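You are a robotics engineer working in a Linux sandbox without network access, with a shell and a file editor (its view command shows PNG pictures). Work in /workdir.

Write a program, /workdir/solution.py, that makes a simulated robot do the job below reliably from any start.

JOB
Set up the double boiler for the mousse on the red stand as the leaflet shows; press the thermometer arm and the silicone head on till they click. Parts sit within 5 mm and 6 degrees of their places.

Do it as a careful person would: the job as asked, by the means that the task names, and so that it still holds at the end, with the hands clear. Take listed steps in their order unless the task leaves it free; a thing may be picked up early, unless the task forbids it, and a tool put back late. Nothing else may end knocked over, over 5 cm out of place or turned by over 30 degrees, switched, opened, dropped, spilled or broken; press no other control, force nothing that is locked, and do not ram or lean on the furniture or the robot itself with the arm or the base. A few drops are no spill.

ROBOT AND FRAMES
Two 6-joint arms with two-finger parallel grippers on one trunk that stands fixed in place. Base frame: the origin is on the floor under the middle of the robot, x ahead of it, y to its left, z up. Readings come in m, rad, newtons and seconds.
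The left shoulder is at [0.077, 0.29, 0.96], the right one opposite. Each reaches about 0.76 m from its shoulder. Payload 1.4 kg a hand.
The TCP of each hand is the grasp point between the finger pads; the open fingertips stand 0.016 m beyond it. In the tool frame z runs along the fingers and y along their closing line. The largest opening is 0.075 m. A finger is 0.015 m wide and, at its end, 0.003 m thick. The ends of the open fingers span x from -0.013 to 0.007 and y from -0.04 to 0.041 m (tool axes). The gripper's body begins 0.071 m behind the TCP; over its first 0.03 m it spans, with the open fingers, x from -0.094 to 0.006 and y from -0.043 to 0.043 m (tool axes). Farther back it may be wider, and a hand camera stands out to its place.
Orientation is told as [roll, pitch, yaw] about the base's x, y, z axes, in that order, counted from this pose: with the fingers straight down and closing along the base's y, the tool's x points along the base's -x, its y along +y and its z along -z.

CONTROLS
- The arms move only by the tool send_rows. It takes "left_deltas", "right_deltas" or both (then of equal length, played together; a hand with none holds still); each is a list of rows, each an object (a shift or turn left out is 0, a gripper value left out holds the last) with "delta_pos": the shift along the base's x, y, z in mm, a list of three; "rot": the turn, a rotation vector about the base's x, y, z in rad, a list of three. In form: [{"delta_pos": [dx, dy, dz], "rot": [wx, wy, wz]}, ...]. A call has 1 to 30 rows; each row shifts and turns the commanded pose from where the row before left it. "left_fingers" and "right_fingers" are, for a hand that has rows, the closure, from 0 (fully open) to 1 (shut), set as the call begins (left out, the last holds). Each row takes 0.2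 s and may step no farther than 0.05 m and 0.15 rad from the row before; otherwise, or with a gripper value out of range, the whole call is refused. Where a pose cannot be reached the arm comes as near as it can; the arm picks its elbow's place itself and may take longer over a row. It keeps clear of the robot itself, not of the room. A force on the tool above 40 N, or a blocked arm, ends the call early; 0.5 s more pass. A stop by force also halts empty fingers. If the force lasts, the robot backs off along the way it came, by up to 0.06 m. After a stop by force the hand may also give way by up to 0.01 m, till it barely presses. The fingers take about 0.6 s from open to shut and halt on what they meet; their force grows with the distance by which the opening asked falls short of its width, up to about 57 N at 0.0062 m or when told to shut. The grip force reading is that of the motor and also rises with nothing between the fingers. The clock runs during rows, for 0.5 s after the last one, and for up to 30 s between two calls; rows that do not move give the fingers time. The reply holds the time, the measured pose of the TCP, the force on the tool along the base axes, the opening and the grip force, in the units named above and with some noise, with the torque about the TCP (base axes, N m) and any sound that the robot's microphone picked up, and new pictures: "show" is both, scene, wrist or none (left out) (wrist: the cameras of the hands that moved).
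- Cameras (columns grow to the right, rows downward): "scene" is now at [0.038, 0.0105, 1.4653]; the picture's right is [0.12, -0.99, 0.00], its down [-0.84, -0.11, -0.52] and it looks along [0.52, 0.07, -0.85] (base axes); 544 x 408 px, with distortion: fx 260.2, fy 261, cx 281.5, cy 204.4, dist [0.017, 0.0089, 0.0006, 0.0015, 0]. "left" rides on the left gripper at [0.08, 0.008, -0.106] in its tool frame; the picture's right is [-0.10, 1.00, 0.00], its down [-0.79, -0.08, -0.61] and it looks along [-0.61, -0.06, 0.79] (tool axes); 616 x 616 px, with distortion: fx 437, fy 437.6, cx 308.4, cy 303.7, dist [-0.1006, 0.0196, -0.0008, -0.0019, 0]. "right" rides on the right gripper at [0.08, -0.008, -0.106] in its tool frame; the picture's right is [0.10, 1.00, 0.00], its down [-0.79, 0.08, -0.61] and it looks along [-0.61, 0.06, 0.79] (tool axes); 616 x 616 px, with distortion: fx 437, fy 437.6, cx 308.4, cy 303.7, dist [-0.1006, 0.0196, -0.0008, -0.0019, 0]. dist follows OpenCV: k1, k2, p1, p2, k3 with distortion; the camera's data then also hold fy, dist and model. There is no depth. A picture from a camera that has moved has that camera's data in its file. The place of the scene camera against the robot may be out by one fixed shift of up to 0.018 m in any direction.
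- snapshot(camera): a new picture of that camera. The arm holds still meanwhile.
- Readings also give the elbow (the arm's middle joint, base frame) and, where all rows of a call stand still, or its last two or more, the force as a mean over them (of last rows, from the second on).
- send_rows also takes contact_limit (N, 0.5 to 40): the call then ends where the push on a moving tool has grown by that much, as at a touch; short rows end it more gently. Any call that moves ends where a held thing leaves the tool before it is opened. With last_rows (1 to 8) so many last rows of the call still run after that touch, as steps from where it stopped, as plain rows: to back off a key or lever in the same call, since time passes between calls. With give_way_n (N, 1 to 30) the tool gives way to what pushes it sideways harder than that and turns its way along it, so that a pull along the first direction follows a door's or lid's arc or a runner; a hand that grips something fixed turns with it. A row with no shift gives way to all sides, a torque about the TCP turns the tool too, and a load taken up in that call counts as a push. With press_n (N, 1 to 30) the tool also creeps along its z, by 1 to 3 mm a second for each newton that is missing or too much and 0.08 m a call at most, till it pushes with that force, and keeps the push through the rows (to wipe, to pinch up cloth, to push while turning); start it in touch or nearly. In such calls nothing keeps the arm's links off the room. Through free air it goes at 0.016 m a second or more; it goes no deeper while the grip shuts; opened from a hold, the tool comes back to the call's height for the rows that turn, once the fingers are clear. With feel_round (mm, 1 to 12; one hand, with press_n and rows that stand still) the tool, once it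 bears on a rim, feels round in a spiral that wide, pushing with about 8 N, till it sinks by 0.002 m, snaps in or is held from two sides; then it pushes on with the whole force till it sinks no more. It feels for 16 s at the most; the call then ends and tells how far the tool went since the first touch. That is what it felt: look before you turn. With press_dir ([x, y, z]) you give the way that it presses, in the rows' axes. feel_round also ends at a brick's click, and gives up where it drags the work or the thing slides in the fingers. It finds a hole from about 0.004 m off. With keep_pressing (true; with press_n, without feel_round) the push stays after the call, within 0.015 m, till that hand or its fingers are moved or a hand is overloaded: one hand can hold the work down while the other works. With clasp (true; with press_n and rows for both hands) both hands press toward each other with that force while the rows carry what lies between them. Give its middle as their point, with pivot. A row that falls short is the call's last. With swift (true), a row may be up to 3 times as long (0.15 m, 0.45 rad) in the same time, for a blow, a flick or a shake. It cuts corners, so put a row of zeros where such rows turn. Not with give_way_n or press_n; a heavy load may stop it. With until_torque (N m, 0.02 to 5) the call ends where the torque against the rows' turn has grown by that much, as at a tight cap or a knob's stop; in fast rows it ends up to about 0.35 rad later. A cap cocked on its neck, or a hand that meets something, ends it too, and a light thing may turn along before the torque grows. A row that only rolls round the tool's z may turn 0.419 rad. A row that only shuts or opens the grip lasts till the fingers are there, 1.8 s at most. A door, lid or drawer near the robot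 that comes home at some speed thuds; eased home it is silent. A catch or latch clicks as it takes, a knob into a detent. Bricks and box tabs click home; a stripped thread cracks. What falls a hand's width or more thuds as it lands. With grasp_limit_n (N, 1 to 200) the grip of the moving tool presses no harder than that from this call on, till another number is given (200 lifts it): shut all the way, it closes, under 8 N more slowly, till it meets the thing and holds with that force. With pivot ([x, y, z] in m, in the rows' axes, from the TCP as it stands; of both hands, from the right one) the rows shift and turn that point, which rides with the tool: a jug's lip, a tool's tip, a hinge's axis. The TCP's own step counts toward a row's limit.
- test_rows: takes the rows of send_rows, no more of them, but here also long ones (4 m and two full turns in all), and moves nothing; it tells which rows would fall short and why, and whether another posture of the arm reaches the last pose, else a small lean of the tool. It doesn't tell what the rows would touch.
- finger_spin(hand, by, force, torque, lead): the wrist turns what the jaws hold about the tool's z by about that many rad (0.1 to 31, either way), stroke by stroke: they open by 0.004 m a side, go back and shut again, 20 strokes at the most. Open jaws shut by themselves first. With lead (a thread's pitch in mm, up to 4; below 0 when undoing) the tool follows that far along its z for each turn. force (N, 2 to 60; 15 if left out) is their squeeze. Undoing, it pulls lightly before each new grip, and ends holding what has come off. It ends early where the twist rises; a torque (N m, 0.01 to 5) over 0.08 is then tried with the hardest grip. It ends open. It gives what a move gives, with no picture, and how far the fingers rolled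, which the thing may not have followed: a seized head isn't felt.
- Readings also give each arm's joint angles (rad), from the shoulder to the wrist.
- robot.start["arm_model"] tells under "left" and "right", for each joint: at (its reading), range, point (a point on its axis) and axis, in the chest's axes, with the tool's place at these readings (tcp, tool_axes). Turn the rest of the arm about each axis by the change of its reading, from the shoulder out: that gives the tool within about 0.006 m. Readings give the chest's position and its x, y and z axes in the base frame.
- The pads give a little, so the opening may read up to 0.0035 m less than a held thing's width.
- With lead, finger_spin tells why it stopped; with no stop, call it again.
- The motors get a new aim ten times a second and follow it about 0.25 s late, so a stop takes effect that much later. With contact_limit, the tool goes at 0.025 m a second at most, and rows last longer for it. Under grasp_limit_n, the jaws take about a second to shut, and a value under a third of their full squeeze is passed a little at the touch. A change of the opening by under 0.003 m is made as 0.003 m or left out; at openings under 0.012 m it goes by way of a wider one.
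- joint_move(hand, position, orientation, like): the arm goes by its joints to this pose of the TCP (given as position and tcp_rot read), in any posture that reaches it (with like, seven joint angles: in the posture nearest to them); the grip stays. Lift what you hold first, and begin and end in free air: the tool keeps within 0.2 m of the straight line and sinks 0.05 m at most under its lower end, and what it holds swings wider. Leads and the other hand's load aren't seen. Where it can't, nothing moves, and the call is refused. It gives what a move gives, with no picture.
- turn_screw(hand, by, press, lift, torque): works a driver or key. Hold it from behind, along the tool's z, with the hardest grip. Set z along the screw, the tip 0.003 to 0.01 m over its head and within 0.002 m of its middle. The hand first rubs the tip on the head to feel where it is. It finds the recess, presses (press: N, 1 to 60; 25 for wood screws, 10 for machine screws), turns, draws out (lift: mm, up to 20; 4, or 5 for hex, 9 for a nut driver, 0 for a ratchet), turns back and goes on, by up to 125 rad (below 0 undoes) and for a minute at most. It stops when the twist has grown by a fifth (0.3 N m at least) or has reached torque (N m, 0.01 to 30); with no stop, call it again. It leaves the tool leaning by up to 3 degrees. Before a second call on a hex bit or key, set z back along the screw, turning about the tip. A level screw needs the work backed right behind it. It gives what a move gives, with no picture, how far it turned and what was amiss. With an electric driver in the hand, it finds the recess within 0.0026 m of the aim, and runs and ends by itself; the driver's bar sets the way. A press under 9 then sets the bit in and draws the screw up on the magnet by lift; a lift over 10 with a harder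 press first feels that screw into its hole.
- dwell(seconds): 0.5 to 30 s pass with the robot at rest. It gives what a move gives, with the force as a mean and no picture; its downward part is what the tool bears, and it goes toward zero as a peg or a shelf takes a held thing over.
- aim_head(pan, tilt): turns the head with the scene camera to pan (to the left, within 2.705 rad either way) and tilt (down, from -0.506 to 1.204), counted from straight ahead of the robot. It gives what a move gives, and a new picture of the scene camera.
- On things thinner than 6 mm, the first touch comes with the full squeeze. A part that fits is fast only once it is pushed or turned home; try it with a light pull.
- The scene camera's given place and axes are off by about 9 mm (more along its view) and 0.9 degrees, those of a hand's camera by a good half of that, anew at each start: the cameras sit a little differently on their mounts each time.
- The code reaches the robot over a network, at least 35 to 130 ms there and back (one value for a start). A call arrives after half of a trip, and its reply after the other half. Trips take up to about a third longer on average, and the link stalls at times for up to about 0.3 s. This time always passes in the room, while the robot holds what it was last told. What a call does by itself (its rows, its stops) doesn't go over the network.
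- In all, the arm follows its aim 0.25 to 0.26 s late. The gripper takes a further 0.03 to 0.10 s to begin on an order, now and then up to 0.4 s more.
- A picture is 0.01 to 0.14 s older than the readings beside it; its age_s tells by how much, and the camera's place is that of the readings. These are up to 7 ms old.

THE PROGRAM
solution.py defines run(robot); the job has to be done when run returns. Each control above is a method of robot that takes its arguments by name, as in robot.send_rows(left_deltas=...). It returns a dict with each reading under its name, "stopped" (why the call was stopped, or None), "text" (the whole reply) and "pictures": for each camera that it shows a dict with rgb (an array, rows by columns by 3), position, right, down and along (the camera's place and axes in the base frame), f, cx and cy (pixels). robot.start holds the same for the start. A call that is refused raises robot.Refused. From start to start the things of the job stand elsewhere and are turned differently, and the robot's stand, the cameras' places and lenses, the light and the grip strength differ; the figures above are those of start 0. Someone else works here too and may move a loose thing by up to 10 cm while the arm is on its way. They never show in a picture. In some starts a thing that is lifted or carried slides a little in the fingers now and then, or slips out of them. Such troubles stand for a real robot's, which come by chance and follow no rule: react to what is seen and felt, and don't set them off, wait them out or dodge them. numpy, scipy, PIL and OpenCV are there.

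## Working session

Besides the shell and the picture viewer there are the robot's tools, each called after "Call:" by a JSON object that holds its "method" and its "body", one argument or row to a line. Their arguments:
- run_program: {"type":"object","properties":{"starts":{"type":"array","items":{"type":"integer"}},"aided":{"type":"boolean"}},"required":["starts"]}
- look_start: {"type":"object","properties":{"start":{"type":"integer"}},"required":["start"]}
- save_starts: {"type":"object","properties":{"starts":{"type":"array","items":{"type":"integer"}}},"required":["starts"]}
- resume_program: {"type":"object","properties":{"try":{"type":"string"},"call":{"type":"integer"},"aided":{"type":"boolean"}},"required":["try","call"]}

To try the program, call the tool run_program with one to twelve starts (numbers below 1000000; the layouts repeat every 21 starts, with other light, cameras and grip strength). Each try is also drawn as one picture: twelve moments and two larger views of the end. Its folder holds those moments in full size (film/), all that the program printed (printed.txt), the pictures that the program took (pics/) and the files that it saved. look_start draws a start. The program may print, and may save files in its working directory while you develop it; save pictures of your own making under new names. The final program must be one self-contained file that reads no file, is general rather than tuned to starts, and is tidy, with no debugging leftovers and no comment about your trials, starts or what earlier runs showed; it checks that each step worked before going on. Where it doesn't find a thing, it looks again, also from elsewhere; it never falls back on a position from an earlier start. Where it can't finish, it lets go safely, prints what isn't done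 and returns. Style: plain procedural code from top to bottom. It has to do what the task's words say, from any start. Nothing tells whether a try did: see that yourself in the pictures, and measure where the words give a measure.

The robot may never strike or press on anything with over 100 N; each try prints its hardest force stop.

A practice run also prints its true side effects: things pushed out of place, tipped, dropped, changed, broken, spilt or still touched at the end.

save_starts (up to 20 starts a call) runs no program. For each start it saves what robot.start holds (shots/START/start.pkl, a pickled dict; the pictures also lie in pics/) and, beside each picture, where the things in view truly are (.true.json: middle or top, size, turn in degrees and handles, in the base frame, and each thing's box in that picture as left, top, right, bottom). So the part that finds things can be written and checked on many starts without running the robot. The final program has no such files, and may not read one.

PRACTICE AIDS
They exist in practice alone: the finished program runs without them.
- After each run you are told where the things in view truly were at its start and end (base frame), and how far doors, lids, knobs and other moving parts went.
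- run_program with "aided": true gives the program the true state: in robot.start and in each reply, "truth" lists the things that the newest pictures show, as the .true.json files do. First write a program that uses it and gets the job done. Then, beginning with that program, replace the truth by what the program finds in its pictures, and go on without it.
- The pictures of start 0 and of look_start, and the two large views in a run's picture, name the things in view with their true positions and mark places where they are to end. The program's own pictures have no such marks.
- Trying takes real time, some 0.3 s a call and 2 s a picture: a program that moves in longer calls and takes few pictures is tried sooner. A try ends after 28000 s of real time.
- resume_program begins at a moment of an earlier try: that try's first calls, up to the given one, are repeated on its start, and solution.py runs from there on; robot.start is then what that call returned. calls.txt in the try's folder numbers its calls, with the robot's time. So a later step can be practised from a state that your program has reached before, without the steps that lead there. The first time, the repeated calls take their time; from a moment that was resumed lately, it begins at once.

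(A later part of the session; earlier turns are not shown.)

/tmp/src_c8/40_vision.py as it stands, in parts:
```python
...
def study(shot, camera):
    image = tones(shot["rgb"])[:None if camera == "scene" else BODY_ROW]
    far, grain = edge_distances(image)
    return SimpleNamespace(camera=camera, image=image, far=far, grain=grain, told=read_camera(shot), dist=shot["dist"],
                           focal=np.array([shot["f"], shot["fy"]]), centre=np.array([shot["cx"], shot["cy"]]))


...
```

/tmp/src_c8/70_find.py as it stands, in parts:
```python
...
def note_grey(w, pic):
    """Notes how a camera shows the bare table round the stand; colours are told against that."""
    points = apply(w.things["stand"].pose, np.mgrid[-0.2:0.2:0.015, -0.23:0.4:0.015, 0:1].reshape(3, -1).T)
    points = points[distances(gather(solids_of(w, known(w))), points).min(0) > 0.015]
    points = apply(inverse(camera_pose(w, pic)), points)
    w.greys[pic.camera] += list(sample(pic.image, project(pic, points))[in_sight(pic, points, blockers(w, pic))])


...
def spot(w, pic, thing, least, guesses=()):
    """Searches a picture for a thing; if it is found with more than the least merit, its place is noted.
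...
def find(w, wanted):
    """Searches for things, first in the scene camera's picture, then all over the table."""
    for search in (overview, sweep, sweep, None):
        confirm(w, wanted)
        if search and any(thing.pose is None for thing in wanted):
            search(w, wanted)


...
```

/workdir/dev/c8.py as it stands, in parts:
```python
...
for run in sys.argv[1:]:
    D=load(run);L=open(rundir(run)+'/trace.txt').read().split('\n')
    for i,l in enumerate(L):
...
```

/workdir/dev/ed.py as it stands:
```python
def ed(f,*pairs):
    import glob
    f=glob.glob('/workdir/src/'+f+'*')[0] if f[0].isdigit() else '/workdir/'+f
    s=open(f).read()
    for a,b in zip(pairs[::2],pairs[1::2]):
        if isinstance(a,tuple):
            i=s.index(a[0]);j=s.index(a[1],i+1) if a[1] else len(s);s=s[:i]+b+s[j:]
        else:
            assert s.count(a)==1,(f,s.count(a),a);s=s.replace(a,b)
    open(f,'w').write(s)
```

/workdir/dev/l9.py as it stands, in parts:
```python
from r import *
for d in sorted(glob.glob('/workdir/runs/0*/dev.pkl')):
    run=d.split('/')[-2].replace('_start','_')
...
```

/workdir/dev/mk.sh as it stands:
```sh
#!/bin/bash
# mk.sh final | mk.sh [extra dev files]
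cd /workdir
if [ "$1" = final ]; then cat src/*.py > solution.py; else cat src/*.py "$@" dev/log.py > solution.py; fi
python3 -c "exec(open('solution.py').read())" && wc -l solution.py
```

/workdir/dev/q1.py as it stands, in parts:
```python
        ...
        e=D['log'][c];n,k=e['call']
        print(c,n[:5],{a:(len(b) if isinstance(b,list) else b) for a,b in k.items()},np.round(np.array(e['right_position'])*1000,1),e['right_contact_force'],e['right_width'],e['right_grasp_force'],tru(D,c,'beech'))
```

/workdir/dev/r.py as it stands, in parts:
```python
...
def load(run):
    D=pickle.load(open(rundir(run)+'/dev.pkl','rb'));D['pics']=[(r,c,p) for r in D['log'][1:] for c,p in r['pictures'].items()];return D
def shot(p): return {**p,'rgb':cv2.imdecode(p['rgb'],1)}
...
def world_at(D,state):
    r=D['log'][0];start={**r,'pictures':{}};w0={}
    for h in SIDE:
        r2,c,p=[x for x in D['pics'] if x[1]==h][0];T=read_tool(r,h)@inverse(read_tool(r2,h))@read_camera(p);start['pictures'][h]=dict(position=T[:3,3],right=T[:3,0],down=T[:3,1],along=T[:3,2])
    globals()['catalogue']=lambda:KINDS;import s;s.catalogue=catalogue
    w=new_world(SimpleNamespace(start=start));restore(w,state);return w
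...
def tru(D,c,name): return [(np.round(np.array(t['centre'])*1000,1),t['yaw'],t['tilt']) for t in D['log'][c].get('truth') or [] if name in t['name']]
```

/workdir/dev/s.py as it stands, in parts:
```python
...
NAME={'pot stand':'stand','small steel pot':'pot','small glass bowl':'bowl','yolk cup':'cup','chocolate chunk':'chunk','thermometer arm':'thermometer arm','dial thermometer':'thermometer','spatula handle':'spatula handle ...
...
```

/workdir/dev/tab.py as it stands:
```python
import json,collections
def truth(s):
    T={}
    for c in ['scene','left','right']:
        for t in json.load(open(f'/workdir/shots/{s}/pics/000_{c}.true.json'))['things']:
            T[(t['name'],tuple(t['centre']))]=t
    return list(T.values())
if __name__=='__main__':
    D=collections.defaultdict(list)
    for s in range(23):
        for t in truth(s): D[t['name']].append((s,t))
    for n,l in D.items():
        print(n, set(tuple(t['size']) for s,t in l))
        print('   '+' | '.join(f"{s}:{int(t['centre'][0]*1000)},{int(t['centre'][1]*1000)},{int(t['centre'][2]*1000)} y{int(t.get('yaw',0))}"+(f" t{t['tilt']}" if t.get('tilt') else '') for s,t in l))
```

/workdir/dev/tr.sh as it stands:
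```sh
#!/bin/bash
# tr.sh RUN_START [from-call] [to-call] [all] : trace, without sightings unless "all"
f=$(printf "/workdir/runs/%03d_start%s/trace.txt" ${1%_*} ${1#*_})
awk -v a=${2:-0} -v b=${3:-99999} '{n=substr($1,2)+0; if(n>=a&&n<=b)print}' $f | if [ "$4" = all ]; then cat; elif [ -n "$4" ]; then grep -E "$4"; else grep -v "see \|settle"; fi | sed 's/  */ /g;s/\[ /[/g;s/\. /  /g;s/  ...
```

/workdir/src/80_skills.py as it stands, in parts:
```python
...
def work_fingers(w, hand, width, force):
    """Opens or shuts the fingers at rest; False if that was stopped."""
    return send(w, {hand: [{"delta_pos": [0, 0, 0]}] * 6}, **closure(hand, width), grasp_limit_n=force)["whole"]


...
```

```bash
cd /workdir/dev && python3 - <<'E'
from ed import ed
ed('70','np.mgrid[:360, :660, :1]','np.mgrid[:360 if shape.grips else 540, :660, :1]','.reshape(120, 220)','.reshape(-1, 220)')
E
cat > q5.py <<'E'
from r import *
import s
D0=load('34_61');lp=s.likely_poses;SC=[]
def lp2(*a):
    r=lp(*a);SC.append([round(float(x[0]),2) for x in r[::-1][:2]]);return r
s.likely_poses=lp2
for d in sorted(glob.glob('/workdir/runs/0[23]*/dev.pkl'))[int(sys.argv[1])::2]:
    run=d.split('/')[-2].replace('_start','_');D=load(run)
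    if not D['pics'] or D['pics'][0][1]!='scene' or 'state' not in D['pics'][0][0]: continue
    r,c,p=D['pics'][0];w=world_at(D0,r['state']);pic=study(shot(p),c);o=[]
    for n in ('stand','leaflet','rest','platter'):
        t=w.things[n];spot(w,pic,t,.5)
        if n=='stand': note_grey(w,pic)
        o.append(f"{n[:2]} {SC[-1]} {t.merits and round(t.merits[0],2)}")
    print(run,*o,flush=True)
E
(python3 q5.py 0 > /tmp/a0 & python3 q5.py 1 > /tmp/a1; wait; cat /tmp/a0 /tmp/a1 | tr -d ',' | sed 's/0\././g')
```

```text
020_1 st [.54 .24] .87 le [.55] 1.0 re [.5 .35] .83 pl [.71 .32] .9
020_2 st [.5 .26] .9 le [.48 .16] 1.0 re [.55 .41] .9 pl [.6 .39] .92
021_21 st [.56 .27] .91 le [.51 .18] 1.0 re [.55 .3] .9 pl [.65 .34] .89
021_25 st [.54 .25] .81 le [.57 .18] .99 re [.55 .36] .95 pl [.55 .32] .97
021_27 st [.55 .27] .92 le [.56 .17] .94 re [.43 .34] .78 pl [.63 .32] .91
022_30 st [.55 .28] .89 le [.47 .16] .95 re [.55 .27] .86 pl [.4 .31] .97
022_33 st [.58 .23] .9 le [.52] 1.0 re [.57 .3] .93 pl [.6 .34] .94
023_29 st [.56 .24] .9 le [.48 .19] 1.0 re [.53 .27] .91 pl [.68 .36] .93
023_34 st [.62 .24] .88 le [.55 .2] 1.0 re [.62 .34] .9 pl [.49 .29] .88
023_36 st [.44 .29] .85 le [.58 .21] .96 re [.57 .32] .9 pl [.57 .31] .9
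023_38 st [.45 .21] .82 le [.51 .17] .91 re [.52 .24] .88 pl [.6 .33] .91
026_40 st [.6 .25] .91 le [.46] .96 re [.64 .42] .93 pl [.67 .4] .95
026_43 st [.45 .18] .89 le [.53] .98 re [.48 .35] .76 pl [.67 .34] .98
026_48 st [.51 .22] .89 le [.46 .16] .94 re [.65 .3] .95 pl [.61 .26] .95
026_54 st [.58 .25] .93 le [.59] .95 re [.52 .3] .85 pl [.51 .38] .9
034_44 st [.51 .17] .9 le [.53 .17] 1.0 re [.62 .39] .95 pl [.62 .34] .94
034_58 st [.58 .25] .86 le [.5 .15] .96 re [.57 .35] .92 pl [.6 .28] .93
034_63 st [.58 .23] .91 le [.61 .16] .94 re [.62 .3] .92 pl [.67 .37] .9
034_75 st [.46 .25] .79 le [.53 .16] .95 re [.55 .3] .87 pl [.58 .33] .88
020_19 st [.55 .3] .85 le [.38] 1.0 re [.61 .37] .93 pl [.69 .26] .98
020_6 st [.59 .25] .92 le [.44 .16] .99 re [.59 .4] .93 pl [.64 .34] .93
021_24 st [.57 .24] .86 le [.47] .96 re [.55 .28] .84 pl [.65 .37] .95
021_26 st [.54 .26] .88 le [.5] .96 re [.6 .26] .95 pl [.58 .31] .89
021_28 st [.54 .26] .91 le [.6 .17] .98 re [.55 .48] .91 pl [.64 .39] .95
022_31 st [.6 .23] .9 le [.51] .99 re [.55 .36] .86 pl [.52 .35] .83
022_41 st [.5 .24] .92 le [.39] .9 re [.61 .27] .95 pl [.6 .36] .87
023_32 st [.51 .29] .85 le [.63 .16] 1.0 re [.55 .3] .92 pl [.61 .35] .96
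023_35 st [.59 .25] .9 le [.46 .24] .97 re [.65 .38] .91 pl [.67 .29] .91
023_37 st [.54 .24] .9 le [.55 .17] .97 re [.61 .41] .96 pl [.59 .34] .94
023_39 st [.49 .2] .87 le [.41] .96 re [.64 .28] .97 pl [.71 .31] .96
026_42 st [.59 .24] .91 le [.6 .19] .95 re [.59 .32] .9 pl [.71 .38] .89
026_47 st [.5 .25] .91 le [.51] .97 re [.62 .36] .94 pl [.58 .25] .88
026_52 st [.53 .25] .91 le [.44] .98 re [.57 .37] .92 pl [.5 .25] .8
026_62 st [.57 .24] .92 le [.49 .15] .99 re [.56 .26] .92 pl [.57 .29] .84
034_45 st [.6 .28] .9 le [.49] 1.0 re [.51 .3] .87 pl [.65 .25] .9
034_61 st [.55 .28] .89 le [.44] .99 re [.59 .4] .9 pl [.68 .29] .98
034_69 st [.5 .21] .85 le [.51 .17] .99 re [.62 .43] .94 pl [.64 .3] .97
034_83 st [.59 .24] .91 le [.53 .17] 1.0 re [.61 .27] .96 pl [.59 .29] .87
```

```bash
cd /workdir/dev && cat > q6.py <<'E'
# q6.py RUN hand name from to
from r import *
np.set_printoptions(suppress=True,linewidth=200)
D=load(sys.argv[1]);h=sys.argv[2]
for c in range(int(sys.argv[4]),int(sys.argv[5])+1):
    e=D['log'][c];n,k=e['call']
    print(c,*[f"{a[:1]+a[a.find('_'):][:2]}{len(b) if isinstance(b,list) else round(b,2) if isinstance(b,float) else b}" for a,b in k.items()],np.round(np.array(e[h+'_position'])*1000),e[h+'_contact_force'],e[h+'_width'],e[h+'_grasp_force'],e.get('heard',''),*[f'{a} {b:.0f} {t}' for a,b,t in tru(D,c,sys.argv[3])])
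E
./tr.sh 34_44 0 999 "MOVE bowl|SETB"; ./tr.sh 34_75 0 999 "MOVE (beech|chunk 3|th )|SETB"
```

```text
[77 p33] MOVE bowl left gap 45 grip [73.5 0 58 ] from [710 359 739.] q [-3 59 65 15 70 -26.]
[94 p37] MOVE bowl left gap 0 grip [73.5 0 58 ] from [707 358 766.] q [-3 57 62 20 70 -26.]
[97 p37] SETBACK the bowl slipped out of the fingers
[101 p39] MOVE bowl left gap 46 grip [73.5 0 58 ] from [685 283 740.] q [-3 57 68 17 100 17.]
[113 p43] MOVE bowl left gap 0 grip [73.5 0 58 ] from [682 284 766.] q [-3 54 65 22 100 17.]
[163 p63] MOVE chunk 3 left gap 10 grip [0 0 5.] from [358 94 740.] q [38 30 122 13 107 52.]
[176 p67] MOVE chunk 3 left gap 0 grip [0 0 5.] from [354 94 774.] q [38 28 114 28 107 53.]
[199 p75] SETBACK the place of the chunk 3 is out of reach in this grip
[202 p77] MOVE chunk 3 left gap 0 grip [0 0 5.] from [582 79 875.] STOP [532 212 740.] q [24 64 27 66 96 18.]
[213 p79] MOVE chunk 3 left gap 9 grip [0 0 5.] from [532 212 739.] q [10 46 95 14 88 -5.]
[226 p83] MOVE chunk 3 left gap 0 grip [0 0 5.] from [532 212 775.] q [10 41 94 19 88 -5.]
[328 p119] SETBACK the th lies differently
[481 p163] MOVE beech sp right gap 21 grip [0 0 118.] from [417 -434 763.] STOP [401 57 743.] q [-19 41 102 3 82 -12.]
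[496 p167] MOVE beech sp right gap 0 grip [0 0 118.] from [417 -432 802.] STOP [379 50 743.] q [-18 36 101 9 82 -12.]
[507 p168] MOVE beech sp left gap 17 grip [0 0 184.] from [381 55 746.] q [7 37 106 35 96 81.]
[521 p172] MOVE beech sp left gap 0 grip [0 0 184.] from [381 53 778.] q [6 35 103 42 94 81.]
[524 p172] SETBACK the beech sp slipped out of the fingers
[533 p176] MOVE beech sp left gap 11 grip [0 0 184.] from [382 8 752.] q [12 44 97 40 93 83.]
[545 p180] MOVE beech sp left gap 0 grip [0 0 184.] from [381 9 786.] q [12 39 95 45 93 83.]
[565 p187] SETBACK no free way for the left hand
```

```bash
cd /workdir/dev && python3 q6.py 34_44 left bowl 90 98; python3 q6.py 34_75 left beech 517 526; ./tr.sh 34_75 176 203 "settle|MOVE|sink|chunk 3" | tail -28; ./tr.sh 34_75 560 570
```

```text
90 l_d2 [680. 286. 812.] [-4.3, -0.5, 0.0] 0.0309 0.0  [719. 347. 773.] -140 0
91 l_d6 l_f1.0 g_l200 [680. 286. 812.] [-4.5, -0.3, -0.5] 0.0051 49.9  [720. 348. 773.] -141 0
92 l_d8 [680. 287. 843.] [-0.8, -1.6, -5.9] 0.0048 50.2  [717. 347. 797.] -141 3
93 l_d1 swwrist [679. 287. 843.] [-0.9, -0.2, -5.5] 0.0048 50.2  [717. 347. 797.] -141 3
94 l_d1 swscene [680. 287. 843.] [-1.9, -1.5, -5.9] 0.0048 50.6  [717. 347. 798.] -141 3
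95 l_d24 [653. 228. 943.] [-0.2, 0.1, 0.2] 0.0 38.2  [691. 272. 773.] -126 0
96 hdleft pn3 on3 le7 [653. 228. 943.] [0.7, -0.7, 0.7] 0.0 38.8  [691. 272. 773.] -126 0
97 hdright pn3 on3 le7 [653. 228. 943.] [1.2, -0.5, 0.9] 0.0 38.2  [691. 272. 773.] -126 0
98 l_d9 l_f0.0 [522. 252. 997.] [5.8, -2.2, 2.0] 0.075 0.1  [691. 272. 773.] -126 0
517 l_d2 [438. 236. 758.] [-0.4, 0.0, -1.4] 0.0715 0.1  [422. 170. 743.] -14 90
518 l_d6 l_f1.0 g_l28 [440. 236. 758.] [-1.5, 0.7, -1.0] 0.0442 25.4  [422. 170. 743.] -14 90
519 l_d7 [440. 236. 793.] [-0.2, 0.6, -3.4] 0.0442 25.1  [422. 170. 778.] -14 90
520 l_d1 swwrist [440. 236. 793.] [0.4, -0.4, -2.6] 0.0442 25.1  [422. 170. 778.] -14 90
521 l_d1 swscene [440. 236. 793.] [-0.2, 0.4, -2.9] 0.0442 25.2  [422. 170. 778.] -14 90
522 l_d30 [450. 132. 840.] [0.1, -0.1, -2.3] 0.0177 0.1  [431. 123. 748.] -18 92
523 hdleft pn3 on3 le7 [449. 132. 839.] [-1.9, 0.4, -0.5] 0.0 41.5  [431. 123. 748.] -18 92
524 hdright pn3 on3 le7 [450. 132. 839.] [-1.1, 1.4, -0.6] 0.0 42.0  [431. 123. 748.] -18 92
525 l_d7 [448. 132. 939.] [0.1, 0.7, -3.4] 0.0 41.7  [431. 123. 748.] -18 92
526 l_d9 l_f0.0 [ 359.  182. 1028.] [3.6, -0.9, 0.9] 0.075 0.1  [431. 123. 748.] -18 92
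[176 p67] MOVE chunk 3 left gap 0 grip [0 0 5.] from [354 94 774.] q [38 28 114 28 107 53.]
[179 p69] see l69 chunk 3 m0.91 w0.79 s0 sh0.74 [-0 0 0.] [0 0.2 0.1]
[179 p69] see r68 chunk 3 m0.93 w0.89 s0 sh0.70 [-0.3 0.1 0.1] [-0 -0 0.1]
[179 p69] see l69 chunk 3 m0.93 w0.80 s0 sh0.70 [0.1 -0 -0 ] [0 0.1 0.1]
[180 p69] settle True n1 [-0.5 0.6 1.5] bias [0.6 -3.6 -5.3 2.4 -0.1 -0.2]
[182 p71] see l71 chunk 3 m0.90 w0.63 s0 sh0.22 [0 -0 -0.] [0 0 -0.]
[182 p71] see r70 chunk 3 m0.86 w0.76 s0 sh0.32 [0 0 0.] [-0 0 -0.]
[182 p71] see l71 chunk 3 m0.87 w0.61 s0 sh0.24 [-0 -0 0.] [0 0 0.]
[187 p71] settle True n5 [-0.4 0.5 -0.5] bias [1.6 -2.9 -7.2 4.2 2.9 2 ]
[188 p73] see r72 chunk 3 m0.73 w0.64 s0 sh0.31 [0.1 -0 -0.1] [0 0 -0.]
[188 p73] see r72 chunk 3 m0.94 w0.78 s0 sh0.31 wide [1 -0.1 0.1] [0.1 1.5 -0.3]
[195 p73] settle False n7 [-2.3 0.9 4.7] bias [1.6 -2.9 -7.2 4.2 2.9 2 ]
[198 p74] see l74 chunk 3 m0.89 w0.79 s0 sh0.69 [2.9 -0.3 -0.4] [-0.5 3.6 -1.1]
[199 p75] SETBACK the place of the chunk 3 is out of reach in this grip
[201 p76] see l76 chunk 3 m0.86 w0.76 s0 sh0.70 [0.1 -0 -0.1] [0.1 -0.1 -0.1]
[202 p77] MOVE chunk 3 left gap 0 grip [0 0 5.] from [582 79 875.] STOP [532 212 740.] q [24 64 27 66 96 18.]
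[561 p184] fingers left 61 -> 60.7 0.0
[563 p186] PLACED beech sp [0.2 0.5 -0.5 0.1 -0 0.5] 
[565 p187] SETBACK no free way for the left hand
[568 p188] REVIEW pot:1.7/2 bowl:1.5/0 nk 1:0.8/0 nk 2:3.2/3 nk 3:1.2/0 cup:0.6/0 arm:0.5/2 eter:1.4/2 ndle:1.2/0 head:1.9/3 tula:0.7/0
[569 p188] END cpu 190
```

```bash
cd /workdir/dev && cat > q7.py <<'E'
# natural slips and shoves in all aided runs
from r import *
np.set_printoptions(suppress=True,linewidth=200,precision=0)
n=0;carried=0
for d in sorted(glob.glob('/workdir/runs/0*/dev.pkl')):
    run=d.split('/')[-2].replace('_start','_')
    if not os.path.exists(d[:-7]+'trace.txt'): continue
    tr=open(d[:-7]+'trace.txt').read();n+=1;carried+=tr.count('PLACED')
    for l in tr.split('\n'):
        if 'slipped' in l:
            D=load(run);c=int(l[1:].split()[0]);nm=l.split('the ')[1].split(' slipped')[0]
            key={v:k for k,v in NAME.items()}[nm.rstrip(' 123')];L=D['log']
            h=[v[1] for e in L[:c] if 'state' in e for k,v in e['state']['things'].items() if k==nm][-1]
            if not h: print(run,nm,'at lift');continue
            g=max(i for i in range(c) if 'grasp_limit_n' in L[i].get('call',(0,{}))[1]);s=min(i for i in range(g,c+1) if L[i][h+'_width']<.6*L[g][h+'_width'])
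            print(run,nm,'t',round(L[s]['t']-L[g]['t']),'moved',(np.array(L[s][h+'_position'])-L[g][h+'_position'])*1000,[t[2] for t in tru(D,c,key)],L[s].get('heard'))
print(n,carried)
E
sed -i 's/^from r import \*/from r import *\nimport os/' q7.py; python3 q7.py; grep -l "not where it was" ../runs/0[23]*/trace.txt | wc -l; grep -h "AGAIN done" ../runs/0[23]*/trace.txt | sed 's/.*done //;s/\[ */[/;s/  */ /g' | awk -F'[][]' '{split($2,a," "); if (a[1]^2+a[2]^2>225) printf "%s%d; ", $1, sqrt(a[1]^2+a[2]^2)}'
```

```text
013_1 bowl at lift
016_6 pot t 205 moved [-25.  -2.  62.] [6] None
016_6 pot t 177 moved [44.  8. 66.] [12] None
018_6 thermometer arm at lift
021_24 bowl at lift
023_34 spatula handle t 7 moved [ 72.  43. 168.] [90] thud
023_34 spatula handle t 6 moved [-12. -26.  81.] [90] None
034_44 bowl t 7 moved [-28. -58. 131.] [0] None
034_75 beech spatula t 8 moved [  10. -104.   82.] [92] None
52 390
9
beech spatula 126; thermometer 15; beech spatula 72; leaflet 25; thermometer 62; cup 76; spatula handle 37; spatula handle 23; pot 79; chunk 1 72; beech spatula 114; cup 81; bowl 21; cup 64; beech spatula 49; 
```

```bash
cd /workdir && dev/mk.sh
```

```text
2214 solution.py
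```

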